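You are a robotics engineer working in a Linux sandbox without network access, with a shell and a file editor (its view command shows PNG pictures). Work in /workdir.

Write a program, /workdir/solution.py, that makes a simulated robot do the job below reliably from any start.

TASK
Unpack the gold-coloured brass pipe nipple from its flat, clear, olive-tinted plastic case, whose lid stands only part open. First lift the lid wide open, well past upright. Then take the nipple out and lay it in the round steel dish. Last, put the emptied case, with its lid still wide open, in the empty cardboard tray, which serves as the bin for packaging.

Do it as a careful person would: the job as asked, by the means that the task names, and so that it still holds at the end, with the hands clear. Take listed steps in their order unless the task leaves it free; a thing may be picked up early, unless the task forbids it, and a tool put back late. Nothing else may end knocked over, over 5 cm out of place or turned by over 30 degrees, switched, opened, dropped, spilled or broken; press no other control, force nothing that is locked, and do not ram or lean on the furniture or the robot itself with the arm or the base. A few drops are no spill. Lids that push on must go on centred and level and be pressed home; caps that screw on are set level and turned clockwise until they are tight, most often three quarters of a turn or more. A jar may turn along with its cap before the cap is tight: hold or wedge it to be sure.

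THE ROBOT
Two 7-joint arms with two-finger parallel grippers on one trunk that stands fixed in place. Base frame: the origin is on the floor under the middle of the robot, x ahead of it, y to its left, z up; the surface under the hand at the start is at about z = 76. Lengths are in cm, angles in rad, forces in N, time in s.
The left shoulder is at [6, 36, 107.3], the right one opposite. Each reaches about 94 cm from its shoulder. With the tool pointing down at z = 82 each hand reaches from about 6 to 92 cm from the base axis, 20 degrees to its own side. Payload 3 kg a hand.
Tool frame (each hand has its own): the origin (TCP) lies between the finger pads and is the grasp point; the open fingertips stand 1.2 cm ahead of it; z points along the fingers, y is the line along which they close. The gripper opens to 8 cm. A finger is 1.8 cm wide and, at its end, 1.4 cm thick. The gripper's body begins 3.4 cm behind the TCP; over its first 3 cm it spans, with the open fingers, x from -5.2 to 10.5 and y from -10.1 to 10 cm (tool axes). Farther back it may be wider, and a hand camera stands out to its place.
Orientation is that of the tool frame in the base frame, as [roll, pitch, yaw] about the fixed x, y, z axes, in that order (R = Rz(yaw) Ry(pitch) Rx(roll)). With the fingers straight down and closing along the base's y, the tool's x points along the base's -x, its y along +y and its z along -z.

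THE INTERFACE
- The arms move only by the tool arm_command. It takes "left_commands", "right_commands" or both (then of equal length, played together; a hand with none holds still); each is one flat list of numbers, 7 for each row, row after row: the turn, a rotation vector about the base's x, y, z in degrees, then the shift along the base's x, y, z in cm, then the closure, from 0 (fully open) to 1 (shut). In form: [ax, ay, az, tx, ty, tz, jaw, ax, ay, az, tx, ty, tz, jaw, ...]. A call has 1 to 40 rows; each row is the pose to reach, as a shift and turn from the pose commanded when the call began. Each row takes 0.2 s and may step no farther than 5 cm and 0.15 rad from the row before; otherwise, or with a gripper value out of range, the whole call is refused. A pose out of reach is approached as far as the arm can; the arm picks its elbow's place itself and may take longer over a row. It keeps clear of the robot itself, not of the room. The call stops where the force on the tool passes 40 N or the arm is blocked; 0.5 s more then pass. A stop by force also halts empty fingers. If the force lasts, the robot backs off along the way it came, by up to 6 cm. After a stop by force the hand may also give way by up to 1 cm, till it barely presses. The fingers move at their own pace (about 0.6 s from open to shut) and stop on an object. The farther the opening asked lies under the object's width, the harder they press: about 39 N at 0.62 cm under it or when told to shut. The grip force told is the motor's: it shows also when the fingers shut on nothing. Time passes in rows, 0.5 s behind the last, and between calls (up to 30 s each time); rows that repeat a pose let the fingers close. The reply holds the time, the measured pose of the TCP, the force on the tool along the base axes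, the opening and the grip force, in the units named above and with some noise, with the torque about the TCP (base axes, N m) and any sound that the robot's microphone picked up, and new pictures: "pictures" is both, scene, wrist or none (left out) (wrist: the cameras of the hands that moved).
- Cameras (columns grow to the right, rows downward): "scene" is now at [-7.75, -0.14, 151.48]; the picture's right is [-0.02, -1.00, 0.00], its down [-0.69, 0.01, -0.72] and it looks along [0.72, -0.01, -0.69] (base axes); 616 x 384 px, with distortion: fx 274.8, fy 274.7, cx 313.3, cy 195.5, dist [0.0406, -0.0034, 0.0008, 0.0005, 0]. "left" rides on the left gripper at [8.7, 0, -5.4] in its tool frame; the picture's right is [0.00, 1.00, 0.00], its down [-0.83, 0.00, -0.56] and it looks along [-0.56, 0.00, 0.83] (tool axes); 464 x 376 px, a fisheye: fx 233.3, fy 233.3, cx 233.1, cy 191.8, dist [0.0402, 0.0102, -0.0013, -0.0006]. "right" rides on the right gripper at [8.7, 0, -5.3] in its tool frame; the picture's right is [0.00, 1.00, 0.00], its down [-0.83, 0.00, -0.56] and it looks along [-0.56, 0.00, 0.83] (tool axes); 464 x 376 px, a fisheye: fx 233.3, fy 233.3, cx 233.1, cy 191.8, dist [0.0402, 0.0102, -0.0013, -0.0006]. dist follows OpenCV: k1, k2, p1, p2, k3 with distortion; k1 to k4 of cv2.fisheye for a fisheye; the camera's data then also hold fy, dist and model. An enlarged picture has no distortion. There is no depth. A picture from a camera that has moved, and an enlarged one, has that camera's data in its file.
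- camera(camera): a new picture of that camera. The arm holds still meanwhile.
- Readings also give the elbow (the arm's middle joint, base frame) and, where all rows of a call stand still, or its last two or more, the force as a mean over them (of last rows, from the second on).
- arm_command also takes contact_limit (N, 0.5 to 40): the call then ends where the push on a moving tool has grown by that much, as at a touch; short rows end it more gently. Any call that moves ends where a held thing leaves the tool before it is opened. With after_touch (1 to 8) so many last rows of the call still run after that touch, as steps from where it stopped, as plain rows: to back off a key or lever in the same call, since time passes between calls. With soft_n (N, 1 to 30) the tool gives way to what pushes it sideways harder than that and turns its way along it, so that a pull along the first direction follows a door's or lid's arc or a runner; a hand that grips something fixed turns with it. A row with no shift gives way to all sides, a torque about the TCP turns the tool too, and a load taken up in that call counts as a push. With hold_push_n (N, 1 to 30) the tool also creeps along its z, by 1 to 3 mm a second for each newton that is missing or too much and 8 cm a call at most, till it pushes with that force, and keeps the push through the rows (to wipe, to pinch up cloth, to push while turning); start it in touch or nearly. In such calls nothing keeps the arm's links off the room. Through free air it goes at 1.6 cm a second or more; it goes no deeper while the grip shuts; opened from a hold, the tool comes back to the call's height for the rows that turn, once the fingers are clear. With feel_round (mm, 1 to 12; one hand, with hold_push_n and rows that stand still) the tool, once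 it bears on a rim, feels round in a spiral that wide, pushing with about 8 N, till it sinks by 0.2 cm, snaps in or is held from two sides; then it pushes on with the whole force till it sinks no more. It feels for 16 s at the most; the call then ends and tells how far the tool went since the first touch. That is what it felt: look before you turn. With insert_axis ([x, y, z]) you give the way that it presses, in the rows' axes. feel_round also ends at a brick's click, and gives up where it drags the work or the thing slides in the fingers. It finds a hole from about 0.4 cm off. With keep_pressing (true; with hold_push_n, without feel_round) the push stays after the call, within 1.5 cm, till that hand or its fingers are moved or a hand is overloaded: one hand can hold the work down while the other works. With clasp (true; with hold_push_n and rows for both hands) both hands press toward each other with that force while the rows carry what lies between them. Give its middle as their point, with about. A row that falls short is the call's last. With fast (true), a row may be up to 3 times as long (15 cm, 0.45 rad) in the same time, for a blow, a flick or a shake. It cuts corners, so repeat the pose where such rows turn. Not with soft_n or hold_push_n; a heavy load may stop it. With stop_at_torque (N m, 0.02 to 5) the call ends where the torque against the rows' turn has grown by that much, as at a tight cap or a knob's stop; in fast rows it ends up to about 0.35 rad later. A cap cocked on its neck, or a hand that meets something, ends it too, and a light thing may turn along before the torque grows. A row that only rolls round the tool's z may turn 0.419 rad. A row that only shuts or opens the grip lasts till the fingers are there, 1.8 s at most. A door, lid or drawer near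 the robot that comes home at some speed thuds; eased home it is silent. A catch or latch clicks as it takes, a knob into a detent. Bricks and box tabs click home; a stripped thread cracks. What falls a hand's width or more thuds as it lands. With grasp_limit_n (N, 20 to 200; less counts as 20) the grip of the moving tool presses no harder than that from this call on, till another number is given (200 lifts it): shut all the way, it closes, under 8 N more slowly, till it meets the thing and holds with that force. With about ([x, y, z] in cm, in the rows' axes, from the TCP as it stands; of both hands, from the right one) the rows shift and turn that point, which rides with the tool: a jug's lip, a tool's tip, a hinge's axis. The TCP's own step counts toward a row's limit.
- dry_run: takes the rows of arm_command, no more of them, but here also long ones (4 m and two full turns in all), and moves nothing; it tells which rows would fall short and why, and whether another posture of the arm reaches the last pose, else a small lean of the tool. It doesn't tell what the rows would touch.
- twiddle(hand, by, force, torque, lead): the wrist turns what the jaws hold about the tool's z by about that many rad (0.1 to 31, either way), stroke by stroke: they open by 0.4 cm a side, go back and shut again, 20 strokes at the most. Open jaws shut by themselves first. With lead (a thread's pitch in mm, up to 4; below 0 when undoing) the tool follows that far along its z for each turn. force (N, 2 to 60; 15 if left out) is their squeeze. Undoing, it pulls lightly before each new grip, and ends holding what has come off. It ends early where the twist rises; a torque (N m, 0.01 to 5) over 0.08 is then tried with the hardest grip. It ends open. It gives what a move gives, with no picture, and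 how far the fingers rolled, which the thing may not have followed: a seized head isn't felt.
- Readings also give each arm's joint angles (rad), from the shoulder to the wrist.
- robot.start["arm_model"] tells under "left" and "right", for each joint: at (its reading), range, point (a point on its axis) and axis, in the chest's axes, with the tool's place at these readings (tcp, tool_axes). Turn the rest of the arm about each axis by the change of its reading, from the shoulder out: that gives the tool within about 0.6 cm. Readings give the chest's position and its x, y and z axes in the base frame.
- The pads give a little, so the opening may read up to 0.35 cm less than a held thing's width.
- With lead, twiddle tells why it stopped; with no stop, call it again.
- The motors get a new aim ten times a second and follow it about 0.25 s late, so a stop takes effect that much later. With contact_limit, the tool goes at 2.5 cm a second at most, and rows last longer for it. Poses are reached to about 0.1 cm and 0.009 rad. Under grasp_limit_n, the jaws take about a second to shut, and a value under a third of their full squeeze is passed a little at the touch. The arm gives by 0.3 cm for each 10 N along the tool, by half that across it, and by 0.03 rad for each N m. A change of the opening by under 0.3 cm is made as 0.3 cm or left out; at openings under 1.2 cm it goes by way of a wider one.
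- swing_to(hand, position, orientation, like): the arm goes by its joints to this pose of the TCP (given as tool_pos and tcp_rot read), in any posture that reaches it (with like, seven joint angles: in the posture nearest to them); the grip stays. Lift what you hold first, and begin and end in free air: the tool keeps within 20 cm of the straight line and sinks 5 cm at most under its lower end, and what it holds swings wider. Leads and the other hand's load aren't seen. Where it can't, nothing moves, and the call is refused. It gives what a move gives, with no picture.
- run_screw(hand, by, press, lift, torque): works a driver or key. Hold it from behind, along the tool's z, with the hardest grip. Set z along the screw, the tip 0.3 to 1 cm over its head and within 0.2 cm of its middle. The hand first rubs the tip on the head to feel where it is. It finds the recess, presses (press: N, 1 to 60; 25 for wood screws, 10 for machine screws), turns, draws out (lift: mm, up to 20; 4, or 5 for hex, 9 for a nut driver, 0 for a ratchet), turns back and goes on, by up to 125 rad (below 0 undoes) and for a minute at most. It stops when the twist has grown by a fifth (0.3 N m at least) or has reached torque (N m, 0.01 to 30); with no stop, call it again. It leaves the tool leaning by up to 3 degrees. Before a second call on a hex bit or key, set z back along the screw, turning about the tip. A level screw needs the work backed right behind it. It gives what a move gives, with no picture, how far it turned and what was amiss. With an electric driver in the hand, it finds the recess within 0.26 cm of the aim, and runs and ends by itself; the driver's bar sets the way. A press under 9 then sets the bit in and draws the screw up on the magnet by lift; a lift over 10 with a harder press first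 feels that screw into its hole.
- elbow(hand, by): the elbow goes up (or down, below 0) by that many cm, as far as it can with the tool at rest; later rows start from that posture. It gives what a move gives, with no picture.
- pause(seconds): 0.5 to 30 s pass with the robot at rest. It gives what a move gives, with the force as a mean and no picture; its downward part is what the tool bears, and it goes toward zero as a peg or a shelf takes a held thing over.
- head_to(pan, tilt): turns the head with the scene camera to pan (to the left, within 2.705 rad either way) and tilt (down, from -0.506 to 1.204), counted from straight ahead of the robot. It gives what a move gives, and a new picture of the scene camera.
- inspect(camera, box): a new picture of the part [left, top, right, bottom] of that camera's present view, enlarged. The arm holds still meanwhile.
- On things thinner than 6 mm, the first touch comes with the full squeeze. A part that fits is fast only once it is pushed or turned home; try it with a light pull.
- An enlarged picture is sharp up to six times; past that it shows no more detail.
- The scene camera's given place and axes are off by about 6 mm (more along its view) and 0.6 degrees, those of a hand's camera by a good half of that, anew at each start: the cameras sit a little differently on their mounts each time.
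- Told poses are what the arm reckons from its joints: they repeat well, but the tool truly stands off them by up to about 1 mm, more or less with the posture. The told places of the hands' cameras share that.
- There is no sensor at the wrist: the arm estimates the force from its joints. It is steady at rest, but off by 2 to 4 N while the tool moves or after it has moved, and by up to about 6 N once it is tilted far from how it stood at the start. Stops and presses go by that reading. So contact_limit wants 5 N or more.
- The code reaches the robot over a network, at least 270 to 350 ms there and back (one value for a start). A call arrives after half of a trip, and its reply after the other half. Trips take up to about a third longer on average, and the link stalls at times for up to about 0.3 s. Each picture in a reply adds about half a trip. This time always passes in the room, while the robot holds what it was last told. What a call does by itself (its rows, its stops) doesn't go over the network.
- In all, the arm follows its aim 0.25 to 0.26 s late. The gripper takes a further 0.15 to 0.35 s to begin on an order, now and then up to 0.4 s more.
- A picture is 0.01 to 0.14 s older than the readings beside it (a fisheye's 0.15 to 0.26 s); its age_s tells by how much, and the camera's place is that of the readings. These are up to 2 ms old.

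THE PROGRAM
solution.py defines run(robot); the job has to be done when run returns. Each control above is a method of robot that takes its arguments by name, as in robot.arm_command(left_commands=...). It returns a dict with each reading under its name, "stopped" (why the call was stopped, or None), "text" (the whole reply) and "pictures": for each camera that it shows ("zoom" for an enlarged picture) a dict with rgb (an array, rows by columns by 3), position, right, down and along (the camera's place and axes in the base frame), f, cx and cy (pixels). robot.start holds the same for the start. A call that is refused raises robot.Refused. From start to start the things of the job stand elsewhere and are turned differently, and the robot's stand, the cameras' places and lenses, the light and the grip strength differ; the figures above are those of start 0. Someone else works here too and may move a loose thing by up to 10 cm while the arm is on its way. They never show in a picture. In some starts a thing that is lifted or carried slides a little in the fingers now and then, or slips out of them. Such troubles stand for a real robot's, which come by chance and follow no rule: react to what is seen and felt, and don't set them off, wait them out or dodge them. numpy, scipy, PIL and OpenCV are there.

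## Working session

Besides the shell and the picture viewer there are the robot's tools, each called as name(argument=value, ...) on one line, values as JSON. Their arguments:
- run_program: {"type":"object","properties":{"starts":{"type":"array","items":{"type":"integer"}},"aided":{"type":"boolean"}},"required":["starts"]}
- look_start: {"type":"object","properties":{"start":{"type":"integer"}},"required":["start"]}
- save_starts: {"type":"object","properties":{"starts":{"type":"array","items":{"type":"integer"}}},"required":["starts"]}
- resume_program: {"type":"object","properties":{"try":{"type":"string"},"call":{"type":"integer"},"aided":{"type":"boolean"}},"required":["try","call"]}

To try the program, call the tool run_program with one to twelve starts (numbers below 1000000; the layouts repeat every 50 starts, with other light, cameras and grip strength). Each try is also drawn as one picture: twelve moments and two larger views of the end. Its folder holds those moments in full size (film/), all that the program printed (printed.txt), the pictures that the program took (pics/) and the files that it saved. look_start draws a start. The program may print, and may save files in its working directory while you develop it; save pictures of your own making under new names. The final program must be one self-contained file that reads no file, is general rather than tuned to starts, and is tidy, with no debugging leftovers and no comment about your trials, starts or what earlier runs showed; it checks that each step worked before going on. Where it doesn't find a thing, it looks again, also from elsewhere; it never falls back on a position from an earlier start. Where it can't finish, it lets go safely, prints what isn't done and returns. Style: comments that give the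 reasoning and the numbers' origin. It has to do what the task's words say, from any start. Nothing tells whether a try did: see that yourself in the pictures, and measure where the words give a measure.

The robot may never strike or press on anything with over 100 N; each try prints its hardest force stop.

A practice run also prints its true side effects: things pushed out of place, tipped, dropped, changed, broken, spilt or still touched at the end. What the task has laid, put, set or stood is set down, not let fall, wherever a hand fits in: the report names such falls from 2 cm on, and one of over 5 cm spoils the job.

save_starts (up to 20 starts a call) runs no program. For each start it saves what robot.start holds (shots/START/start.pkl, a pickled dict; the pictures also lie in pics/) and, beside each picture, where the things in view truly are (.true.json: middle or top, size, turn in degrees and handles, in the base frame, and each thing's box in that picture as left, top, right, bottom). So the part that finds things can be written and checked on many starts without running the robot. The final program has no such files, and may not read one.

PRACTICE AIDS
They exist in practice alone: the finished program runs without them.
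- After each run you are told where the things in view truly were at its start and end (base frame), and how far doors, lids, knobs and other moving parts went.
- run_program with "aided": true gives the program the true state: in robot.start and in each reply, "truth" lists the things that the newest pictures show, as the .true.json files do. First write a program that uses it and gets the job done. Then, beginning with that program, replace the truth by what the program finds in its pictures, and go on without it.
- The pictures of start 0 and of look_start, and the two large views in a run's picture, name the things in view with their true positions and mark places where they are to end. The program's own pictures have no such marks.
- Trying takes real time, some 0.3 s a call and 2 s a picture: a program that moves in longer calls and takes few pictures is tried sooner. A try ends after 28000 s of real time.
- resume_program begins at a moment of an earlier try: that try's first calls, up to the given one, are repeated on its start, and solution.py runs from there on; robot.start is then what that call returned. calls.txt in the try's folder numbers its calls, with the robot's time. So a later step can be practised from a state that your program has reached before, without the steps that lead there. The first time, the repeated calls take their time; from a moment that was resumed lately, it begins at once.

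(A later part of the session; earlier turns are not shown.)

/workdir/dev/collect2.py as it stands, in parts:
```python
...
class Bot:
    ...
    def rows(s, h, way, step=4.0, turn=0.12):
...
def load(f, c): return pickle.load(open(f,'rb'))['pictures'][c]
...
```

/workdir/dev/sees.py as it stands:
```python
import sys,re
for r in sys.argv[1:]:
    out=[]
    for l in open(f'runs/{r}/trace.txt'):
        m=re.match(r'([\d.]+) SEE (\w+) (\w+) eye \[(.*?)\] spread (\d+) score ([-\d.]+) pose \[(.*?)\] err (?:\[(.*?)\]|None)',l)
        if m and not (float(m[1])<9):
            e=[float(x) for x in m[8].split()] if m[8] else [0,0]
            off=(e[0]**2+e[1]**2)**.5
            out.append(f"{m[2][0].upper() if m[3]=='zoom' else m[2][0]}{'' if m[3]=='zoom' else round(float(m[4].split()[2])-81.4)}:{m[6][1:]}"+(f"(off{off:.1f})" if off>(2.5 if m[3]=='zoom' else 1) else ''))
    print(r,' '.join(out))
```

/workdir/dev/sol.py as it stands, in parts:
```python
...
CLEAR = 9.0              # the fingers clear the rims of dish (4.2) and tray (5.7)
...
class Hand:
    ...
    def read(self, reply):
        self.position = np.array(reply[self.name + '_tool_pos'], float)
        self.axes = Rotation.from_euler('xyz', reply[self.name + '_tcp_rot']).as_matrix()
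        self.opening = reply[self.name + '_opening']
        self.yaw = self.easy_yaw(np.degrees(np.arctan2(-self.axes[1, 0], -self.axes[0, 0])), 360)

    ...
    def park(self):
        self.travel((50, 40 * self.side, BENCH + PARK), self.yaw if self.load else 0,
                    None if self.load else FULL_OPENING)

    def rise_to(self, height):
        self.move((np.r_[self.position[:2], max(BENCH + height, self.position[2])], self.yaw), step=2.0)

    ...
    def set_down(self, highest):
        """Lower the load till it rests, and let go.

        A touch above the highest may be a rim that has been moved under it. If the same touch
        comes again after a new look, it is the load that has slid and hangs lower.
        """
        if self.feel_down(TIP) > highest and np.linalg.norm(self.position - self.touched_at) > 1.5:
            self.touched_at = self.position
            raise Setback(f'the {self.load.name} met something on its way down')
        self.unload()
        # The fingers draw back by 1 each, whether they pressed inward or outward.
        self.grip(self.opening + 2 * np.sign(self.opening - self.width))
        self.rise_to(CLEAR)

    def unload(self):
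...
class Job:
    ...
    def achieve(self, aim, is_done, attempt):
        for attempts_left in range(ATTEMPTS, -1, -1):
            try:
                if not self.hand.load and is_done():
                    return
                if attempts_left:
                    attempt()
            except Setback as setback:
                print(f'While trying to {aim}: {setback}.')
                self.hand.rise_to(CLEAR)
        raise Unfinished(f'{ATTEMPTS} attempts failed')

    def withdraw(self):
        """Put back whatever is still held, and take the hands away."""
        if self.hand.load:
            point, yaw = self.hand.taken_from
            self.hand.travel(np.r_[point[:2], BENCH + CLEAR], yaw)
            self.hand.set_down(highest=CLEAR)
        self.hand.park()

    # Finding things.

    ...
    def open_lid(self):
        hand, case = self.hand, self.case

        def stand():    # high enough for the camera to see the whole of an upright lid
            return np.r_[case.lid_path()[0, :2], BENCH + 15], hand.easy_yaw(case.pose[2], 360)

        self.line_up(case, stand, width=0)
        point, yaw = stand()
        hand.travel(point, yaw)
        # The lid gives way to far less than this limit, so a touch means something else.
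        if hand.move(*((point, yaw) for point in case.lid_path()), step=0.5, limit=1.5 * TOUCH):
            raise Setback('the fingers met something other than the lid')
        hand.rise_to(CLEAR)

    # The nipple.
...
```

run_program(starts=[51,53,54,55,56,57,58,59], aided=true)

```text
start 51: the program ran to its end; ended at 140 s after 59 calls; force stops 0; side effects: none; picture: runs/013_start51/film.png
truly, at the start (base frame, cm): clear pliers case lid middle [48.3, 0.0, 81.6], turned to 71.0 degrees (shut 0.0, open 170.0); pipe nipple middle [46.7, -0.1, 77.4], turned -90.0 degrees; dish top [41.3, 20.4, 77.4], turned -36.0 degrees; clear pliers case middle [44.8, -0.4, 76.7], turned -180.0 degrees; sold tray top [45.0, -33.0, 76.5], turned 0.0 degrees; steel parts dish middle [41.3, 20.4, 78.1], turned -36.0 degrees; sold tray middle [45.0, -33.0, 78.9], turned 0.0 degrees; lot ticket middle [63.0, -28.0, 76.0], turned -90.0 degrees; steel bench block middle [62.0, 30.0, 77.1], turned -90.0 degrees; wire brush middle [70.0, 17.0, 78.0], turned 0.0 degrees; machinist riser block middle [73.0, 30.0, 77.1], turned -90.0 degrees; microfibre cloth middle [71.2, -3.2, 76.3], its own corners [[59.8, 8.6, 76.3], [59.3, -13.9, 76.3], [81.9, -14.5, 76.3], [82.4, 7.9, 76.4]], 100% lying open; loose impact socket middle [61.0, 44.0, 78.8], turned -90.0 degrees; rubber stamp middle [81.0, -23.0, 79.9], turned -90.0 degrees
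truly, at the end (base frame, cm): clear pliers case lid middle [49.3, -32.9, 77.9], turned to 169.9 degrees (shut 0.0, open 170.0); pipe nipple middle [41.5, 20.3, 78.6], turned -91.0 degrees; dish top [41.3, 20.4, 77.4], turned -36.0 degrees; clear pliers case middle [41.1, -33.2, 77.2], turned 180.0 degrees; sold tray top [45.0, -33.0, 76.5], turned 0.0 degrees; loose impact socket middle [61.0, 44.0, 78.8], turned -90.0 degrees; sold tray middle [45.0, -33.0, 78.8], turned 0.0 degrees; steel bench block middle [62.0, 30.0, 77.1], turned -90.0 degrees; chrome socket middle [70.0, 44.0, 78.0], turned -90.0 degrees; lot ticket middle [63.0, -28.0, 76.0], turned -90.0 degrees; oily rag middle [61.9, -53.3, 76.1], its own corners [[50.1, -41.3, 76.1], [50.0, -65.1, 76.1], [73.3, -65.6, 76.1], [74.0, -41.6, 76.1]], 100% lying open; steel flat bar middle [40.0, -57.0, 76.4], turned -90.0 degrees; steel parts dish middle [41.3, 20.4, 78.1], turned -36.0 degrees; machinist riser block middle [73.0, 30.0, 77.1], turned -90.0 degrees; pliers handle middle [70.6, 55.3, 77.0], turned to 0.8 degrees (shut 0.0, open 32.0); greasy socket middle [78.0, 44.0, 78.5], turned -90.0 degrees
truly, parts that move: clear pliers case lid turns from 0 (shut) to 170 (open) degrees: 71 at the start, 71 to 170 on the way, 169.9 at the end; pliers handle turns from 0 (shut) to 32 (open) degrees: 0.8 at the start, 0.8 to 1.2 on the way, 0.8 at the end; oil sprayer trigger turns from 0 (shut) to 20 (open) degrees: -0 at the start, -0 to -0 on the way, -0 at the end
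Done: the nipple lies in the dish and the open case in the tray.

start 53: the program ran to its end; ended at 137 s after 59 calls; force stops 0; side effects: none; picture: runs/013_start53/film.png
truly, at the start (base frame, cm): clear pliers case lid middle [48.3, 5.0, 81.6], turned to 71.0 degrees (shut 0.0, open 170.0); pipe nipple middle [46.7, 4.9, 77.4], turned -90.0 degrees; dish top [43.0, 50.5, 77.4], turned -103.0 degrees; clear pliers case middle [44.8, 4.6, 76.7], turned -180.0 degrees; sold tray top [45.0, -28.0, 76.5], turned 0.0 degrees; coin middle [58.0, -14.0, 76.1], turned -90.0 degrees; lot ticket middle [63.0, -23.0, 76.0], turned -90.0 degrees; sold tray middle [45.0, -28.0, 78.9], turned 0.0 degrees; steel bench block middle [62.0, 35.0, 77.1], turned -90.0 degrees; loose impact socket middle [61.0, 49.0, 78.8], turned -90.0 degrees; chrome socket middle [70.0, 49.0, 78.0], turned -90.0 degrees; machinist riser block middle [73.0, 35.0, 77.1], turned -90.0 degrees; microfibre cloth middle [71.2, 1.8, 76.3], its own corners [[59.8, 13.6, 76.3], [59.3, -8.9, 76.3], [81.9, -9.5, 76.3], [82.4, 12.9, 76.4]], 100% lying open; steel parts dish middle [43.0, 50.5, 78.1], turned -103.0 degrees; rubber stamp middle [81.0, -18.0, 79.9], turned -90.0 degrees; spray bottle trigger middle [89.3, 47.0, 98.5], turned to -0.0 degrees (shut 0.0, open 20.0)
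truly, at the end (base frame, cm): clear pliers case lid middle [48.4, -28.3, 77.9], turned to 169.9 degrees (shut 0.0, open 170.0); pipe nipple middle [42.8, 49.7, 78.6], turned -88.0 degrees; dish top [43.0, 50.5, 77.4], turned -103.0 degrees; clear pliers case middle [40.1, -28.6, 77.1], turned 179.0 degrees; sold tray top [45.0, -28.0, 76.5], turned 0.0 degrees; loose impact socket middle [61.0, 49.0, 78.8], turned -90.0 degrees; steel parts dish middle [43.0, 50.5, 78.1], turned -103.0 degrees; sold tray middle [45.0, -28.0, 78.8], turned 0.0 degrees; steel bench block middle [62.0, 35.0, 77.1], turned -90.0 degrees; oily rag middle [61.9, -48.3, 76.1], its own corners [[50.1, -36.3, 76.1], [50.0, -60.1, 76.1], [73.3, -60.6, 76.1], [74.0, -36.6, 76.1]], 100% lying open; steel flat bar middle [40.0, -52.0, 76.4], turned -90.0 degrees; oil sprayer trigger middle [57.3, -73.0, 98.5], turned to -0.0 degrees (shut 0.0, open 20.0); chrome socket middle [70.0, 49.0, 78.0], turned -90.0 degrees; lot ticket middle [63.0, -23.0, 76.0], turned -90.0 degrees; machinist riser block middle [73.0, 35.0, 77.1], turned -90.0 degrees; greasy socket middle [78.0, 49.0, 78.5], turned -90.0 degrees
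truly, parts that move: clear pliers case lid turns from 0 (shut) to 170 (open) degrees: 71 at the start, 71 to 170 on the way, 169.9 at the end; spray bottle trigger turns from 0 (shut) to 20 (open) degrees: -0 at the start, -0 to -0 on the way, -0 at the end; oil sprayer trigger turns from 0 (shut) to 20 (open) degrees: -0 at the start, -0 to -0 on the way, -0 at the end; vice jaw slides from 0 (shut) to 80 (open) mm: 0 at the start, 0 to 0 on the way, 0 at the end; pliers handle turns from 0 (shut) to 32 (open) degrees: 1.2 at the start, 0.8 to 1.2 on the way, 0.8 at the end
Done: the nipple lies in the dish and the open case in the tray.

start 54: the program ran to its end; ended at 135 s after 59 calls; force stops 0; side effects: none; picture: runs/013_start54/film.png
truly, at the start (base frame, cm): clear pliers case lid middle [58.3, -5.0, 81.6], turned to 71.0 degrees (shut 0.0, open 170.0); pipe nipple middle [56.7, -5.1, 77.4], turned -90.0 degrees; dish top [56.2, 29.7, 77.4], turned 87.0 degrees; clear pliers case middle [54.8, -5.4, 76.7], turned -180.0 degrees; sold tray top [55.0, -38.0, 76.5], turned 0.0 degrees; sold tray middle [55.0, -38.0, 78.9], turned 0.0 degrees; steel parts dish middle [56.2, 29.7, 78.1], turned 87.0 degrees; steel bench block middle [72.0, 25.0, 77.1], turned -90.0 degrees; lot ticket middle [73.0, -33.0, 76.0], turned -90.0 degrees; wire brush middle [80.0, 12.0, 78.0], turned 0.0 degrees; loose impact socket middle [71.0, 39.0, 78.8], turned -90.0 degrees; machinist riser block middle [83.0, 25.0, 77.1], turned -90.0 degrees
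truly, at the end (base frame, cm): clear pliers case lid middle [59.3, -38.2, 77.9], turned to 170.0 degrees (shut 0.0, open 170.0); pipe nipple middle [56.4, 29.3, 78.6], turned -88.0 degrees; dish top [56.2, 29.7, 77.4], turned 87.0 degrees; clear pliers case middle [51.0, -38.5, 77.2], turned 179.0 degrees; sold tray top [55.0, -38.0, 76.5], turned 0.0 degrees; sold tray middle [55.0, -38.0, 78.8], turned 0.0 degrees; steel parts dish middle [56.2, 29.7, 78.1], turned 87.0 degrees; loose impact socket middle [71.0, 39.0, 78.8], turned -90.0 degrees; steel flat bar middle [50.0, -62.0, 76.4], turned -90.0 degrees; lot ticket middle [73.0, -33.0, 76.0], turned -90.0 degrees; steel bench block middle [72.0, 25.0, 77.1], turned -90.0 degrees; chrome socket middle [80.0, 39.0, 78.0], turned -90.0 degrees; oily rag middle [72.0, -58.3, 76.1], its own corners [[60.1, -46.3, 76.1], [60.0, -70.1, 76.1], [83.4, -70.6, 76.1], [84.0, -46.6, 76.1]], 100% lying open; flat screwdriver middle [79.5, 59.0, 77.6], turned 0.0 degrees; pliers handle middle [80.6, 50.3, 77.0], turned to 0.8 degrees (shut 0.0, open 32.0); combination pliers middle [79.4, 52.6, 76.9], turned 0.0 degrees
truly, parts that move: clear pliers case lid turns from 0 (shut) to 170 (open) degrees: 71 at the start, 71 to 170 on the way, 170 at the end; pliers handle turns from 0 (shut) to 32 (open) degrees: 0.8 at the start, 0.8 to 1.2 on the way, 0.8 at the end
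Done: the nipple lies in the dish and the open case in the tray.

start 55: the program ran to its end; ended at 133 s after 59 calls; force stops 0; side effects: none; picture: runs/013_start55/film.png
truly, at the start (base frame, cm): clear pliers case lid middle [53.3, 0.0, 81.6], turned to 71.0 degrees (shut 0.0, open 170.0); pipe nipple middle [51.7, -0.1, 77.4], turned -90.0 degrees; dish top [45.1, 27.4, 77.4], turned -13.0 degrees; clear pliers case middle [49.8, -0.4, 76.7], turned -180.0 degrees; sold tray top [50.0, -33.0, 76.5], turned 0.0 degrees; sold tray middle [50.0, -33.0, 78.9], turned 0.0 degrees; lot ticket middle [68.0, -28.0, 76.0], turned -90.0 degrees; steel parts dish middle [45.1, 27.4, 78.1], turned -13.0 degrees; steel bench block middle [67.0, 30.0, 77.1], turned -90.0 degrees; wire brush middle [75.0, 17.0, 78.0], turned 0.0 degrees; microfibre cloth middle [76.2, -3.2, 76.3], its own corners [[64.8, 8.6, 76.3], [64.3, -13.8, 76.3], [86.9, -14.5, 76.3], [87.4, 7.9, 76.4]], 100% lying open; loose impact socket middle [66.0, 44.0, 78.8], turned -90.0 degrees; rubber stamp middle [86.0, -23.0, 79.9], turned -90.0 degrees; machinist riser block middle [78.0, 30.0, 77.1], turned -90.0 degrees; oily rag middle [67.0, -53.3, 76.1], its own corners [[55.1, -41.3, 76.1], [55.0, -65.1, 76.1], [78.4, -65.6, 76.1], [79.0, -41.6, 76.1]], 100% lying open; ink pad middle [87.0, -36.0, 76.8], turned -90.0 degrees
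truly, at the end (base frame, cm): clear pliers case lid middle [54.2, -33.3, 77.9], turned to 170.0 degrees (shut 0.0, open 170.0); pipe nipple middle [45.2, 27.3, 78.6], turned -89.0 degrees; dish top [45.1, 27.4, 77.4], turned -13.0 degrees; clear pliers case middle [45.9, -33.6, 77.2], turned 179.0 degrees; sold tray top [50.0, -33.0, 76.5], turned 0.0 degrees; sold tray middle [50.0, -33.0, 78.8], turned 0.0 degrees; loose impact socket middle [66.0, 44.0, 78.8], turned -90.0 degrees; steel parts dish middle [45.1, 27.4, 78.1], turned -13.0 degrees; steel flat bar middle [45.0, -57.0, 76.4], turned -90.0 degrees; steel bench block middle [67.0, 30.0, 77.1], turned -90.0 degrees; oily rag middle [67.0, -53.3, 76.1], its own corners [[55.1, -41.3, 76.1], [55.0, -65.1, 76.1], [78.4, -65.6, 76.1], [79.0, -41.6, 76.1]], 100% lying open; lot ticket middle [68.0, -28.0, 76.0], turned -90.0 degrees; chrome socket middle [75.0, 44.0, 78.0], turned -90.0 degrees; oil sprayer trigger middle [62.3, -78.0, 98.5], turned to -0.0 degrees (shut 0.0, open 20.0); machinist riser block middle [78.0, 30.0, 77.1], turned -90.0 degrees; pliers handle middle [75.6, 55.3, 77.0], turned to 0.8 degrees (shut 0.0, open 32.0)
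truly, parts that move: clear pliers case lid turns from 0 (shut) to 170 (open) degrees: 71 at the start, 71 to 170 on the way, 170 at the end; pliers handle turns from 0 (shut) to 32 (open) degrees: 0.8 at the start, 0.8 to 1.2 on the way, 0.8 at the end; oil sprayer trigger turns from 0 (shut) to 20 (open) degrees: -0 at the start, -0 to -0 on the way, -0 at the end; vice jaw slides from 0 (shut) to 80 (open) mm: 0 at the start, 0 to 0 on the way, 0 at the end
Done: the nipple lies in the dish and the open case in the tray.

start 56: the program ran to its end; ended at 136 s after 59 calls; force stops 0; side effects: none; picture: runs/013_start56/film.png
truly, at the start (base frame, cm): clear pliers case lid middle [53.3, -5.0, 81.6], turned to 71.0 degrees (shut 0.0, open 170.0); pipe nipple middle [51.7, -5.1, 77.4], turned -90.0 degrees; dish top [50.6, 44.8, 77.4], turned -20.0 degrees; clear pliers case middle [49.8, -5.4, 76.7], turned -180.0 degrees; sold tray top [50.0, -38.0, 76.5], turned 0.0 degrees; steel bench block middle [67.0, 25.0, 77.1], turned -90.0 degrees; loose impact socket middle [66.0, 39.0, 78.8], turned -90.0 degrees; steel parts dish middle [50.6, 44.8, 78.1], turned -20.0 degrees; machinist riser block middle [78.0, 25.0, 77.1], turned -90.0 degrees; sold tray middle [50.0, -38.0, 78.9], turned 0.0 degrees; wire brush middle [75.0, 12.0, 78.0], turned 0.0 degrees; chrome socket middle [75.0, 39.0, 78.0], turned -90.0 degrees; lot ticket middle [68.0, -33.0, 76.0], turned -90.0 degrees; greasy socket middle [83.0, 39.0, 78.5], turned -90.0 degrees
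truly, at the end (base frame, cm): clear pliers case lid middle [54.3, -38.2, 77.9], turned to 170.0 degrees (shut 0.0, open 170.0); pipe nipple middle [50.6, 44.4, 78.6], turned -89.0 degrees; dish top [50.6, 44.8, 77.4], turned -19.0 degrees; clear pliers case middle [46.0, -38.5, 77.2], turned 179.0 degrees; sold tray top [50.0, -38.0, 76.5], turned 0.0 degrees; sold tray middle [50.0, -38.0, 78.8], turned 0.0 degrees; steel parts dish middle [50.6, 44.8, 78.1], turned -19.0 degrees; loose impact socket middle [66.0, 39.0, 78.8], turned -90.0 degrees; lot ticket middle [68.0, -33.0, 76.0], turned -90.0 degrees; steel bench block middle [67.0, 25.0, 77.1], turned -90.0 degrees; steel flat bar middle [45.0, -62.0, 76.4], turned -90.0 degrees; chrome socket middle [75.0, 39.0, 78.0], turned -90.0 degrees; oily rag middle [67.0, -58.3, 76.1], its own corners [[55.1, -46.3, 76.1], [55.0, -70.1, 76.1], [78.4, -70.6, 76.1], [79.0, -46.6, 76.1]], 100% lying open; flat screwdriver middle [74.5, 59.0, 77.6], turned 0.0 degrees; pliers handle middle [75.6, 50.3, 77.0], turned to 0.8 degrees (shut 0.0, open 32.0); combination pliers middle [74.4, 52.6, 76.9], turned 0.0 degrees
truly, parts that move: clear pliers case lid turns from 0 (shut) to 170 (open) degrees: 71 at the start, 71 to 170 on the way, 170 at the end; pliers handle turns from 0 (shut) to 32 (open) degrees: 0.8 at the start, 0.8 to 1.2 on the way, 0.8 at the end
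Done: the nipple lies in the dish and the open case in the tray.

start 57: the program ran to its end; ended at 137 s after 59 calls; force stops 0; side effects: none; picture: runs/013_start57/film.png
truly, at the start (base frame, cm): clear pliers case lid middle [58.3, 0.0, 81.6], turned to 71.0 degrees (shut 0.0, open 170.0); pipe nipple middle [56.7, -0.1, 77.4], turned -90.0 degrees; dish top [55.8, 47.1, 77.4], turned -103.0 degrees; clear pliers case middle [54.8, -0.4, 76.7], turned -180.0 degrees; sold tray top [55.0, -33.0, 76.5], turned 0.0 degrees; steel bench block middle [72.0, 30.0, 77.1], turned -90.0 degrees; sold tray middle [55.0, -33.0, 78.9], turned 0.0 degrees; loose impact socket middle [71.0, 44.0, 78.8], turned -90.0 degrees; wire brush middle [80.0, 17.0, 78.0], turned 0.0 degrees; steel parts dish middle [55.8, 47.1, 78.1], turned -103.0 degrees; machinist riser block middle [83.0, 30.0, 77.1], turned -90.0 degrees; lot ticket middle [73.0, -28.0, 76.0], turned -90.0 degrees; chrome socket middle [80.0, 44.0, 78.0], turned -90.0 degrees; microfibre cloth middle [81.2, -3.2, 76.3], its own corners [[69.8, 8.6, 76.3], [69.3, -13.9, 76.3], [91.9, -14.5, 76.3], [92.4, 7.9, 76.4]], 100% lying open
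truly, at the end (base frame, cm): clear pliers case lid middle [59.0, -33.0, 77.9], turned to 170.0 degrees (shut 0.0, open 170.0); pipe nipple middle [55.9, 46.4, 78.6], turned -88.0 degrees; dish top [55.8, 47.1, 77.4], turned -103.0 degrees; clear pliers case middle [50.7, -33.4, 77.2], turned 180.0 degrees; sold tray top [55.0, -33.0, 76.5], turned 0.0 degrees; sold tray middle [55.0, -33.0, 78.8], turned 0.0 degrees; steel parts dish middle [55.8, 47.1, 78.1], turned -103.0 degrees; steel flat bar middle [50.0, -57.0, 76.4], turned -90.0 degrees; loose impact socket middle [71.0, 44.0, 78.8], turned -90.0 degrees; steel bench block middle [72.0, 30.0, 77.1], turned -90.0 degrees; oily rag middle [71.9, -53.3, 76.1], its own corners [[60.1, -41.3, 76.1], [60.0, -65.1, 76.1], [83.3, -65.6, 76.1], [84.0, -41.6, 76.1]], 100% lying open; lot ticket middle [73.0, -28.0, 76.0], turned -90.0 degrees; chrome socket middle [80.0, 44.0, 78.0], turned -90.0 degrees; oil sprayer trigger middle [67.3, -78.0, 98.5], turned to -0.0 degrees (shut 0.0, open 20.0); vice jaw middle [42.5, -76.0, 83.0], slid to 0.0 (shut 0.0, open 8.0); flat screwdriver middle [79.5, 64.0, 77.6], turned 0.0 degrees
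truly, parts that move: clear pliers case lid turns from 0 (shut) to 170 (open) degrees: 71 at the start, 71 to 170 on the way, 170 at the end; pliers handle turns from 0 (shut) to 32 (open) degrees: 0.8 at the start, 0.8 to 1.2 on the way, 0.8 at the end; oil sprayer trigger turns from 0 (shut) to 20 (open) degrees: -0 at the start, -0 to -0 on the way, -0 at the end; vice jaw slides from 0 (shut) to 80 (open) mm: 0 at the start, 0 to 0 on the way, 0 at the end
Done: the nipple lies in the dish and the open case in the tray.

start 58: the program ran to its end; ended at 133 s after 59 calls; force stops 0; side effects: none; picture: runs/013_start58/film.png
truly, at the start (base frame, cm): clear pliers case lid middle [48.3, -5.0, 81.6], turned to 71.0 degrees (shut 0.0, open 170.0); pipe nipple middle [46.7, -5.1, 77.4], turned -90.0 degrees; dish top [42.4, 26.5, 77.4], turned -103.0 degrees; clear pliers case middle [44.8, -5.4, 76.7], turned -180.0 degrees; sold tray top [45.0, -38.0, 76.5], turned 0.0 degrees; steel bench block middle [62.0, 25.0, 77.1], turned -90.0 degrees; machinist riser block middle [73.0, 25.0, 77.1], turned -90.0 degrees; loose impact socket middle [61.0, 39.0, 78.8], turned -90.0 degrees; wire brush middle [70.0, 12.0, 78.0], turned 0.0 degrees; spray bottle trigger middle [89.3, 37.0, 98.5], turned to -0.0 degrees (shut 0.0, open 20.0); chrome socket middle [70.0, 39.0, 78.0], turned -90.0 degrees; greasy socket middle [78.0, 39.0, 78.5], turned -90.0 degrees; steel parts dish middle [42.4, 26.5, 78.1], turned -103.0 degrees; coin middle [58.0, -24.0, 76.1], turned -90.0 degrees; lapping plate middle [85.0, 25.0, 76.7], turned -90.0 degrees; lot ticket middle [63.0, -33.0, 76.0], turned -90.0 degrees
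truly, at the end (base frame, cm): clear pliers case lid middle [48.7, -38.1, 77.9], turned to 170.0 degrees (shut 0.0, open 170.0); pipe nipple middle [42.6, 26.2, 78.6], turned -90.0 degrees; dish top [42.4, 26.5, 77.4], turned -103.0 degrees; clear pliers case middle [40.4, -38.6, 77.1], turned -180.0 degrees; sold tray top [45.0, -38.0, 76.5], turned 0.0 degrees; sold tray middle [45.0, -38.0, 78.8], turned 0.0 degrees; loose impact socket middle [61.0, 39.0, 78.8], turned -90.0 degrees; steel parts dish middle [42.4, 26.5, 78.1], turned -103.0 degrees; lot ticket middle [63.0, -33.0, 76.0], turned -90.0 degrees; chrome socket middle [70.0, 39.0, 78.0], turned -90.0 degrees; steel bench block middle [62.0, 25.0, 77.1], turned -90.0 degrees; oily rag middle [61.9, -58.3, 76.1], its own corners [[50.1, -46.3, 76.1], [50.0, -70.1, 76.1], [73.3, -70.6, 76.1], [74.0, -46.6, 76.1]], 100% lying open; pliers handle middle [70.6, 50.3, 77.0], turned to 0.8 degrees (shut 0.0, open 32.0); flat screwdriver middle [69.5, 59.0, 77.6], turned 0.0 degrees; combination pliers middle [69.4, 52.6, 76.9], turned 0.0 degrees; steel flat bar middle [40.0, -62.0, 76.4], turned -90.0 degrees
truly, parts that move: clear pliers case lid turns from 0 (shut) to 170 (open) degrees: 71 at the start, 71 to 170 on the way, 170 at the end; spray bottle trigger turns from 0 (shut) to 20 (open) degrees: -0 at the start, -0 to -0 on the way, -0 at the end; pliers handle turns from 0 (shut) to 32 (open) degrees: 0.8 at the start, 0.8 to 1.2 on the way, 0.8 at the end; oil sprayer trigger turns from 0 (shut) to 20 (open) degrees: -0 at the start, -0 to -0 on the way, -0 at the end
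Done: the nipple lies in the dish and the open case in the tray.

start 59: the program ran to its end; ended at 137 s after 59 calls; force stops 0; side effects: none; picture: runs/013_start59/film.png
truly, at the start (base frame, cm): clear pliers case lid middle [53.3, 5.0, 81.6], turned to 71.0 degrees (shut 0.0, open 170.0); pipe nipple middle [51.7, 4.9, 77.4], turned -90.0 degrees; dish top [49.9, 40.3, 77.4], turned 12.0 degrees; clear pliers case middle [49.8, 4.6, 76.7], turned -180.0 degrees; sold tray top [50.0, -28.0, 76.5], turned 0.0 degrees; lot ticket middle [68.0, -23.0, 76.0], turned -90.0 degrees; sold tray middle [50.0, -28.0, 78.9], turned 0.0 degrees; steel parts dish middle [49.9, 40.3, 78.1], turned 12.0 degrees; rubber stamp middle [86.0, -18.0, 79.9], turned -90.0 degrees; microfibre cloth middle [76.2, 1.8, 76.3], its own corners [[64.8, 13.6, 76.3], [64.3, -8.8, 76.3], [86.9, -9.5, 76.3], [87.4, 12.9, 76.4]], 100% lying open; steel bench block middle [67.0, 35.0, 77.1], turned -90.0 degrees; ink pad middle [87.0, -31.0, 76.8], turned -90.0 degrees; wire brush middle [75.0, 22.0, 78.0], turned 0.0 degrees; loose impact socket middle [66.0, 49.0, 78.8], turned -90.0 degrees
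truly, at the end (base frame, cm): clear pliers case lid middle [54.3, -28.5, 77.9], turned to 170.0 degrees (shut 0.0, open 170.0); pipe nipple middle [49.9, 40.1, 78.6], turned -90.0 degrees; dish top [49.9, 40.3, 77.4], turned 12.0 degrees; clear pliers case middle [46.1, -28.8, 77.2], turned 179.0 degrees; sold tray top [50.0, -28.0, 76.5], turned 0.0 degrees; steel parts dish middle [49.9, 40.3, 78.1], turned 12.0 degrees; sold tray middle [50.0, -28.0, 78.8], turned 0.0 degrees; steel flat bar middle [45.0, -52.0, 76.4], turned -90.0 degrees; loose impact socket middle [66.0, 49.0, 78.8], turned -90.0 degrees; steel bench block middle [67.0, 35.0, 77.1], turned -90.0 degrees; oily rag middle [67.0, -48.3, 76.1], its own corners [[55.1, -36.3, 76.1], [55.0, -60.1, 76.1], [78.4, -60.6, 76.1], [79.0, -36.6, 76.1]], 100% lying open; oil sprayer trigger middle [62.3, -73.0, 98.5], turned to -0.0 degrees (shut 0.0, open 20.0); chrome socket middle [75.0, 49.0, 78.0], turned -90.0 degrees; lot ticket middle [68.0, -23.0, 76.0], turned -90.0 degrees; machinist riser block middle [78.0, 35.0, 77.1], turned -90.0 degrees; vice jaw middle [37.6, -71.0, 83.0], slid to 0.0 (shut 0.0, open 8.0)
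truly, parts that move: clear pliers case lid turns from 0 (shut) to 170 (open) degrees: 71 at the start, 71 to 170 on the way, 170 at the end; vice jaw slides from 0 (shut) to 80 (open) mm: 0 at the start, 0 to 0 on the way, 0 at the end; oil sprayer trigger turns from 0 (shut) to 20 (open) degrees: -0 at the start, -0 to -0 on the way, -0 at the end; pliers handle turns from 0 (shut) to 32 (open) degrees: 1.2 at the start, 0.8 to 1.2 on the way, 0.8 at the end
Done: the nipple lies in the dish and the open case in the tray.
```

```bash
cd /workdir && python - <<'EOF'
s=open('dev/sol.py').read()
def rep(a,b,n=1):
    global s
    assert s.count(a)==n,(a,s.count(a))
    s=s.replace(a,b)
rep("""            try:
                if not self.hand.load and is_done():
""","""            try:
                self.hand.rise_to(CLEAR)    # before the fingers move, lest they drag something
                if not self.hand.load and is_done():
""")
rep("""{setback}.')
                self.hand.rise_to(CLEAR)
""","""{setback}.')
""")
rep("""other than the lid')
        hand.rise_to(CLEAR)
""","""other than the lid')
""")
rep("""np.sign(self.opening - self.width))
        self.rise_to(CLEAR)
""","""np.sign(self.opening - self.width))
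""")
rep("""            self.hand.set_down(highest=CLEAR)
        self.hand.park()
""","""            self.hand.set_down(highest=CLEAR)
        self.hand.rise_to(CLEAR)
        self.hand.park()
""")
open('dev/sol.py','w').write(s)
EOF
cat > dev/hook_drop.py <<'EOF'

# test: let go of the load part of the way
_PLAN = PLAN_HERE
_JOB = []; _DONE = set()
_init = Job.__init__
def _i(self, r): _JOB.append(self); _init(self, r)
Job.__init__ = _i
def _HOOK(spy, kw):
    if not _JOB or not hasattr(_JOB[0], 'hand'): return
    hand = _JOB[0].hand
    if not hand.load or hand.load.name in _DONE: return
    key = hand.name + '_commands'; rows = np.array(kw[key]).reshape(-1, 7)
    if np.hypot(*rows[-1, 3:5]) < 10: return
    import os, re
    start = int(re.findall(r'start(\d+)', os.getcwd())[-1]) if 'start' in os.getcwd() else int(abs(spy.start['right_tool_pos'][0]) * 100)
    f = _PLAN[start % len(_PLAN)].get(hand.load.name)
    _DONE.add(hand.load.name)
    if f is None: return
    print('TEST drop', hand.load.name, f, os.getcwd()[-20:])
    end = rows[-1] * f; n = max(int(len(rows) * f), 1)
    part = np.array([np.r_[end[:6] * (i + 1) / n, rows[-1, 6]] for i in range(n)])
    spy.r.arm_command(**{key: part.ravel().tolist()})
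    spy.r.arm_command(**{key: [0, 0, 0, 0, 0, 0, 0.55]})
    kw[key] = [0, 0, 0, 0, 0, 0, float(rows[-1, 6])]
EOF
(cat dev/sol.py dev/debug_tail.py; sed "s/PLAN_HERE/[dict(nipple=0.0,case=0.0),dict(nipple=0.25,case=0.35),dict(nipple=0.55,case=0.5),dict(nipple=0.75,case=0.65)]/" dev/hook_drop.py) > solution.py; python -c "import solution"
```

```text
(no output)
```

run_program(starts=[60,61,62,63], aided=true)

```text
start 60: the program ran to its end; ended at 198 s after 94 calls; force stops 0; side effects: none; picture: runs/014_start60/film.png
truly, at the start (base frame, cm): clear pliers case lid middle [48.3, -5.0, 81.6], turned to 71.0 degrees (shut 0.0, open 170.0); pipe nipple middle [46.7, -5.1, 77.4], turned -90.0 degrees; dish top [45.7, 30.7, 77.4], turned -38.0 degrees; clear pliers case middle [44.8, -5.4, 76.7], turned -180.0 degrees; sold tray top [45.0, -38.0, 76.5], turned 0.0 degrees; lot ticket middle [63.0, -33.0, 76.0], turned -90.0 degrees; sold tray middle [45.0, -38.0, 78.9], turned 0.0 degrees; coin middle [58.0, -24.0, 76.1], turned -90.0 degrees; steel bench block middle [62.0, 25.0, 77.1], turned -90.0 degrees; spray bottle trigger middle [89.3, 37.0, 98.5], turned to -0.0 degrees (shut 0.0, open 20.0); loose impact socket middle [61.0, 39.0, 78.8], turned -90.0 degrees; machinist riser block middle [73.0, 25.0, 77.1], turned -90.0 degrees; ink pad middle [82.0, -41.0, 76.8], turned -90.0 degrees; rubber stamp middle [81.0, -28.0, 79.9], turned -90.0 degrees; oily rag middle [61.9, -58.3, 76.1], its own corners [[50.1, -46.3, 76.1], [50.0, -70.1, 76.1], [73.3, -70.6, 76.1], [74.0, -46.6, 76.1]], 100% lying open; chrome socket middle [70.0, 39.0, 78.0], turned -90.0 degrees
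truly, at the end (base frame, cm): clear pliers case lid middle [48.9, -37.8, 77.9], turned to 170.0 degrees (shut 0.0, open 170.0); pipe nipple middle [45.8, 30.3, 78.6], turned -89.0 degrees; dish top [45.7, 30.7, 77.4], turned -38.0 degrees; clear pliers case middle [40.6, -38.2, 77.1], turned -180.0 degrees; sold tray top [45.0, -38.0, 76.5], turned 0.0 degrees; sold tray middle [45.0, -38.0, 78.8], turned 0.0 degrees; loose impact socket middle [61.0, 39.0, 78.8], turned -90.0 degrees; steel parts dish middle [45.7, 30.7, 78.1], turned -38.0 degrees; lot ticket middle [63.0, -33.0, 76.0], turned -90.0 degrees; chrome socket middle [70.0, 39.0, 78.0], turned -90.0 degrees; steel bench block middle [62.0, 25.0, 77.1], turned -90.0 degrees; pliers handle middle [70.6, 50.3, 77.0], turned to 0.8 degrees (shut 0.0, open 32.0); oily rag middle [61.9, -58.3, 76.1], its own corners [[50.1, -46.3, 76.1], [50.0, -70.1, 76.1], [73.3, -70.6, 76.1], [74.0, -46.6, 76.1]], 100% lying open; flat screwdriver middle [69.5, 59.0, 77.6], turned 0.0 degrees; combination pliers middle [69.4, 52.6, 76.9], turned 0.0 degrees; steel flat bar middle [40.0, -62.0, 76.4], turned -90.0 degrees
truly, parts that move: clear pliers case lid turns from 0 (shut) to 170 (open) degrees: 71 at the start, 71 to 170 on the way, 170 at the end; spray bottle trigger turns from 0 (shut) to 20 (open) degrees: -0 at the start, -0 to -0 on the way, -0 at the end; pliers handle turns from 0 (shut) to 32 (open) degrees: 0.8 at the start, 0.8 to 1.2 on the way, 0.8 at the end
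TEST drop nipple 0.0 dir/runs/014_start60
While trying to lay the nipple in the dish: the nipple slipped from the fingers.
TEST drop case 0.0 dir/runs/014_start60
While trying to put the open case in the tray: the case slipped from the fingers.
Done: the nipple lies in the dish and the open case in the tray.

start 61: the program ran to its end; ended at 289 s after 144 calls; force stops 0; side effects: none; picture: runs/014_start61/film.png
truly, at the start (base frame, cm): clear pliers case lid middle [58.3, 5.0, 81.6], turned to 71.0 degrees (shut 0.0, open 170.0); pipe nipple middle [56.7, 4.9, 77.4], turned -90.0 degrees; dish top [54.7, 25.0, 77.4], turned -179.0 degrees; clear pliers case middle [54.8, 4.6, 76.7], turned -180.0 degrees; sold tray top [55.0, -28.0, 76.5], turned 0.0 degrees; steel parts dish middle [54.7, 25.0, 78.1], turned -179.0 degrees; sold tray middle [55.0, -28.0, 78.9], turned 0.0 degrees; lot ticket middle [73.0, -23.0, 76.0], turned -90.0 degrees; steel bench block middle [72.0, 35.0, 77.1], turned -90.0 degrees; loose impact socket middle [71.0, 49.0, 78.8], turned -90.0 degrees
truly, at the end (base frame, cm): clear pliers case lid middle [62.5, -5.0, 80.3], turned to 170.0 degrees (shut 0.0, open 170.0); pipe nipple middle [54.8, 24.7, 78.6], turned -75.0 degrees; dish top [54.7, 25.0, 77.4], turned -179.0 degrees; clear pliers case middle [54.2, -4.5, 79.8], turned 172.0 degrees; sold tray top [54.9, -28.4, 76.5], turned 0.0 degrees; sold tray middle [54.8, -28.4, 78.8], turned 0.0 degrees; steel flat bar middle [50.0, -52.0, 76.4], turned -90.0 degrees; steel parts dish middle [54.7, 25.0, 78.1], turned -179.0 degrees; loose impact socket middle [71.0, 49.0, 78.8], turned -90.0 degrees; steel bench block middle [72.0, 35.0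, 77.1], turned -90.0 degrees; oily rag middle [71.9, -48.3, 76.1], its own corners [[60.1, -36.4, 76.1], [60.0, -60.1, 76.1], [83.3, -60.6, 76.1], [84.0, -36.6, 76.1]], 100% lying open; oil sprayer trigger middle [67.3, -73.0, 98.5], turned to -0.0 degrees (shut 0.0, open 20.0); vice jaw middle [42.5, -71.0, 83.0], slid to 0.0 (shut 0.0, open 8.0); lot ticket middle [73.0, -23.0, 76.0], turned -90.0 degrees; chrome socket middle [80.0, 49.0, 78.0], turned -90.0 degrees; vice screw bar middle [35.1, -71.0, 80.6], turned to 0.0 degrees (shut 0.0, open 200.0)
truly, parts that move: clear pliers case lid turns from 0 (shut) to 170 (open) degrees: 71 at the start, 71 to 170 on the way, 170 at the end; oil sprayer trigger turns from 0 (shut) to 20 (open) degrees: -0 at the start, -0 to -0 on the way, -0 at the end; vice jaw slides from 0 (shut) to 80 (open) mm: 0 at the start, 0 to 0 on the way, 0 at the end; vice screw bar turns from 0 (shut) to 200 (open) degrees: 0 at the start, 0 to 0 on the way, 0 at the end; pliers handle turns from 0 (shut) to 32 (open) degrees: 1.2 at the start, 1.2 to 1.2 on the way, 1.2 at the end
TEST drop nipple 0.25 dir/runs/014_start61
While trying to lay the nipple in the dish: the nipple slipped from the fingers.
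TEST drop case 0.35 dir/runs/014_start61
While trying to put the open case in the tray: the case slipped from the fingers.
While trying to put the open case in the tray: the fingers did not get inside the case.
While trying to put the open case in the tray: the fingers did not get inside the case.
While trying to put the open case in the tray: the fingers did not get inside the case.
While trying to put the open case in the tray: the fingers did not get inside the case.
Stopped: 5 attempts failed.
Not done: put the open case in the tray.

start 62: the program ran to its end; ended at 204 s after 99 calls; force stops 0; side effects: none; picture: runs/014_start62/film.png
truly, at the start (base frame, cm): clear pliers case lid middle [53.3, 0.0, 81.6], turned to 71.0 degrees (shut 0.0, open 170.0); pipe nipple middle [51.7, -0.1, 77.4], turned -90.0 degrees; dish top [49.6, 35.9, 77.4], turned -17.0 degrees; clear pliers case middle [49.8, -0.4, 76.7], turned -180.0 degrees; sold tray top [50.0, -33.0, 76.5], turned 0.0 degrees; sold tray middle [50.0, -33.0, 78.9], turned 0.0 degrees; lot ticket middle [68.0, -28.0, 76.0], turned -90.0 degrees; steel parts dish middle [49.6, 35.9, 78.1], turned -17.0 degrees; steel bench block middle [67.0, 30.0, 77.1], turned -90.0 degrees; wire brush middle [75.0, 17.0, 78.0], turned 0.0 degrees; steel flat bar middle [45.0, -57.0, 76.4], turned -90.0 degrees; loose impact socket middle [66.0, 44.0, 78.8], turned -90.0 degrees; machinist riser block middle [78.0, 30.0, 77.1], turned -90.0 degrees; microfibre cloth middle [76.2, -3.2, 76.3], its own corners [[64.8, 8.6, 76.3], [64.3, -13.9, 76.3], [86.9, -14.5, 76.3], [87.4, 7.9, 76.4]], 100% lying open; oily rag middle [66.9, -53.3, 76.1], its own corners [[55.1, -41.3, 76.1],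 [55.0, -65.1, 76.1], [78.3, -65.6, 76.1], [79.0, -41.6, 76.1]], 100% lying open
truly, at the end (base frame, cm): clear pliers case lid middle [55.8, -24.0, 80.6], turned to 170.0 degrees (shut 0.0, open 170.0); pipe nipple middle [49.7, 35.7, 78.6], turned -89.0 degrees; dish top [49.6, 35.9, 77.4], turned -17.0 degrees; clear pliers case middle [47.5, -23.7, 79.9], turned 177.0 degrees; sold tray top [50.0, -33.0, 76.5], turned 0.0 degrees; steel parts dish middle [49.6, 35.9, 78.1], turned -17.0 degrees; sold tray middle [50.0, -33.0, 78.8], turned 0.0 degrees; loose impact socket middle [66.0, 44.0, 78.8], turned -90.0 degrees; steel flat bar middle [45.0, -57.0, 76.4], turned -90.0 degrees; steel bench block middle [67.0, 30.0, 77.1], turned -90.0 degrees; oily rag middle [66.9, -53.3, 76.1], its own corners [[55.1, -41.3, 76.1], [55.0, -65.1, 76.1], [78.3, -65.6, 76.1], [79.0, -41.6, 76.1]], 100% lying open; lot ticket middle [68.0, -28.0, 76.0], turned -90.0 degrees; chrome socket middle [75.0, 44.0, 78.0], turned -90.0 degrees; oil sprayer trigger middle [62.3, -78.0, 98.5], turned to -0.0 degrees (shut 0.0, open 20.0); machinist riser block middle [78.0, 30.0, 77.1], turned -90.0 degrees; pliers handle middle [75.6, 55.3, 77.0], turned to 0.8 degrees (shut 0.0, open 32.0)
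truly, parts that move: clear pliers case lid turns from 0 (shut) to 170 (open) degrees: 71 at the start, 71 to 170 on the way, 170 at the end; pliers handle turns from 0 (shut) to 32 (open) degrees: 0.8 at the start, 0.8 to 1.2 on the way, 0.8 at the end; oil sprayer trigger turns from 0 (shut) to 20 (open) degrees: -0 at the start, -0 to -0 on the way, -0 at the end; vice jaw slides from 0 (shut) to 80 (open) mm: 0 at the start, 0 to 0 on the way, 0 at the end; vice screw bar turns from 0 (shut) to 200 (open) degrees: 0 at the start, 0 to 0 on the way, 0 at the end
TEST drop nipple 0.55 dir/runs/014_start62
While trying to lay the nipple in the dish: the nipple slipped from the fingers.
TEST drop case 0.5 dir/runs/014_start62
While trying to put the open case in the tray: the case slipped from the fingers.
Stopped: could not find the case.
Not done: put the open case in the tray.

start 63: the program ran to its end; ended at 216 s after 103 calls; force stops 0; side effects: none; picture: runs/014_start63/film.png
truly, at the start (base frame, cm): clear pliers case lid middle [58.3, 0.0, 81.6], turned to 71.0 degrees (shut 0.0, open 170.0); pipe nipple middle [56.7, -0.1, 77.4], turned -90.0 degrees; dish top [55.8, 44.5, 77.4], turned 92.0 degrees; clear pliers case middle [54.8, -0.4, 76.7], turned -180.0 degrees; sold tray top [55.0, -33.0, 76.5], turned 0.0 degrees; sold tray middle [55.0, -33.0, 78.9], turned 0.0 degrees; coin middle [68.0, -19.0, 76.1], turned -90.0 degrees; steel bench block middle [72.0, 30.0, 77.1], turned -90.0 degrees; lot ticket middle [73.0, -28.0, 76.0], turned -90.0 degrees; loose impact socket middle [71.0, 44.0, 78.8], turned -90.0 degrees; steel parts dish middle [55.8, 44.5, 78.1], turned 92.0 degrees; wire brush middle [80.0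, 17.0, 78.0], turned 0.0 degrees; machinist riser block middle [83.0, 30.0, 77.1], turned -90.0 degrees; chrome socket middle [80.0, 44.0, 78.0], turned -90.0 degrees; microfibre cloth middle [81.2, -3.2, 76.3], its own corners [[69.8, 8.6, 76.3], [69.3, -13.9, 76.3], [91.9, -14.5, 76.3], [92.4, 7.9, 76.4]], 100% lying open; spray bottle trigger middle [99.3, 42.0, 98.5], turned to -0.0 degrees (shut 0.0, open 20.0)
truly, at the end (base frame, cm): clear pliers case lid middle [60.5, -22.4, 81.0], turned to 170.0 degrees (shut 0.0, open 170.0); pipe nipple middle [55.7, 43.6, 78.6], turned -88.0 degrees; dish top [55.6, 44.4, 77.4], turned 89.0 degrees; clear pliers case middle [52.2, -22.4, 80.2], turned 180.0 degrees; sold tray top [55.0, -33.0, 76.5], turned 0.0 degrees; steel parts dish middle [55.6, 44.4, 78.1], turned 89.0 degrees; sold tray middle [55.0, -33.0, 78.8], turned 0.0 degrees; steel flat bar middle [50.0, -57.0, 76.4], turned -90.0 degrees; loose impact socket middle [71.0, 44.0, 78.8], turned -90.0 degrees; steel bench block middle [72.0, 30.0, 77.1], turned -90.0 degrees; oily rag middle [71.9, -53.3, 76.1], its own corners [[60.1, -41.3, 76.1], [60.0, -65.1, 76.1], [83.3, -65.6, 76.1], [84.0, -41.6, 76.1]], 100% lying open; lot ticket middle [73.0, -28.0, 76.0], turned -90.0 degrees; chrome socket middle [80.0, 44.0, 78.0], turned -90.0 degrees; oil sprayer trigger middle [67.3, -78.0, 98.5], turned to -0.0 degrees (shut 0.0, open 20.0); vice jaw middle [42.5, -76.0, 83.0], slid to 0.0 (shut 0.0, open 8.0); flat screwdriver middle [79.5, 64.0, 77.6], turned 0.0 degrees
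truly, parts that move: clear pliers case lid turns from 0 (shut) to 170 (open) degrees: 71 at the start, 71 to 170 on the way, 170 at the end; spray bottle trigger turns from 0 (shut) to 20 (open) degrees: -0 at the start, -0 to -0 on the way, -0 at the end; pliers handle turns from 0 (shut) to 32 (open) degrees: 0.8 at the start, 0.8 to 1.2 on the way, 0.8 at the end; oil sprayer trigger turns from 0 (shut) to 20 (open) degrees: -0 at the start, -0 to -0 on the way, -0 at the end; vice jaw slides from 0 (shut) to 80 (open) mm: 0 at the start, 0 to 0 on the way, 0 at the end; vice screw bar turns from 0 (shut) to 200 (open) degrees: 0 at the start, 0 to 0 on the way, 0 at the end
TEST drop nipple 0.75 dir/runs/014_start63
While trying to lay the nipple in the dish: the nipple slipped from the fingers.
TEST drop case 0.65 dir/runs/014_start63
While trying to put the open case in the tray: the case slipped from the fingers.
Stopped: could not find the case.
Not done: put the open case in the tray.
```

```bash
cd /workdir && python dev/sees.py 014_start61 014_start62 014_start63 | cut -c1-900; python - <<'EOF'
import pickle,cv2,numpy as np
rows=[]
for r in (61,62,63):
    L=pickle.load(open(f'/workdir/runs/014_start{r}/see.pkl','rb'))
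    C=[(i,e) for i,e in enumerate(L) if e['name']=='case' and e['all']['clear pliers case'].get('tilt',0)>5]
    print(r,C[0][1]['all']['clear pliers case'], [i for i,_ in C])
    F=[e for _,e in C if e['pic'].get('model')=='fisheye'][:2]; Z=[e for _,e in C if e['pic'].get('model')!='fisheye'][1:2]
    rows.append(np.hstack([cv2.resize(e['pic']['rgb'],(464,376)) for e in (F+Z+F)[:3]]))
cv2.imwrite('/workdir/dev/out.png',np.vstack(rows)[...,::-1])
EOF
grep -n "camera\|inspect" runs/014_start62/calls.txt | tail -12 | cut -c1-120
```

```text
014_start61 c22:.87 c15:.92 c22:.91 n22:.98 d22:.56 n8:.95 c8:.88 n22:.97 d22:.41 n8:.93 c8:.44(off2.2) d7:.61 n22:.84 d22:.71 c22:.90 t22:.90 T:.97 c14:.89 c22:.69(off1.4) c22:.74(off2.5) c22:.71(off2.0) t22:.89 t22:.90 T:.93 c14:.64(off7.9) c22:.71(off1.9) c22:.62(off7.8) c22:.72(off1.8) t22:.90 t22:.90 T:.94 c14:.64(off6.9) c22:.72(off1.8) c22:.60(off7.8) c22:.72(off1.8) t22:.90 t22:.90 T:.94 c14:.64(off6.9) c22:.71(off2.1) c22:.60(off6.8) c22:.72(off1.8) t22:.90 t22:.90 T:.94 c14:.59(off10.1) c22:.71(off1.9) c22:.60(off7.8) c22:.72(off1.9) t22:.89
014_start62 c22:.87 c15:.90 c22:.90 n22:.98 n8:.95 c8:.88 n22:.97 d22:.38 n8:.93 c8:.12(off16.9) d7:.62 n22:.89 d22:.68 c22:.91 t22:.91 T:.95 c14:.90 c22:.67(off1.6) c22:.72(off1.0) c22:.65(off2.0) c22:.61(off6.7) C:.67(off86.5) C:.64(off3.6) C:.63(off3.6) c29:.67(off85.5) c29:.58(off84.7) c29:.47(off5.4) c29:.65(off2.4) c29:.69 c29:.68(off1.2)
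014_start63 c22:.87 c15:.91 c22:.91 n22:.97 n8:.94 c8:.89 n22:.85 n22:.84 d22:.65 n8:.67(off2.9) n22:.95 n8:.67(off2.3) n22:.92 c22:.88 d7:.65 n22:.82 d22:.66 c22:.91 t22:.91 T:.98 c14:.90 c22:.65(off1.5) c22:.68(off1.5) C:.68(off84.7) C:.65(off2.8) C:.65(off2.8) c29:.51(off78.5) c29:.45(off81.4) c29:.50(off2.8) c29:.73(off3.2) c29:.70(off1.7) c29:.67(off1.6)
61 {'name': 'clear pliers case', 'centre': [54.3, -4.8, 80.0], 'size': [8.0, 18.2, 1.4], 'yaw': 173.0, 'tilt': 21, 'foot_top_z': [76.0, 83.9]} [27, 28, 29, 33, 34, 35, 36, 40, 41, 42, 43, 47, 48, 49, 50, 54, 55, 56, 57]
62 {'name': 'clear pliers case', 'centre': [47.5, -23.7, 79.9], 'size': [8.0, 18.2, 1.4], 'yaw': 177.0, 'tilt': 19, 'foot_top_z': [76.2, 83.7]} [26, 27, 28, 29, 30, 31, 32, 33, 34, 35, 36, 37, 38]
63 {'name': 'clear pliers case', 'centre': [52.2, -22.4, 80.2], 'size': [8.0, 18.2, 1.4], 'yaw': 180.0, 'tilt': 21, 'foot_top_z': [76.1, 84.2]} [30, 31, 32, 33, 34, 35, 36, 37, 38, 39, 40]
74:74 155.0 s camera
76:76 157.9 s camera
78:78 162.9 s camera
81:81 169.5 s inspect
82:82 170.0 s inspect
83:83 170.5 s inspect
85:85 175.1 s camera
87:87 177.9 s camera
89:89 181.3 s camera
92:92 189.3 s camera
94:94 192.3 s camera
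96:96 195.7 s camera
```

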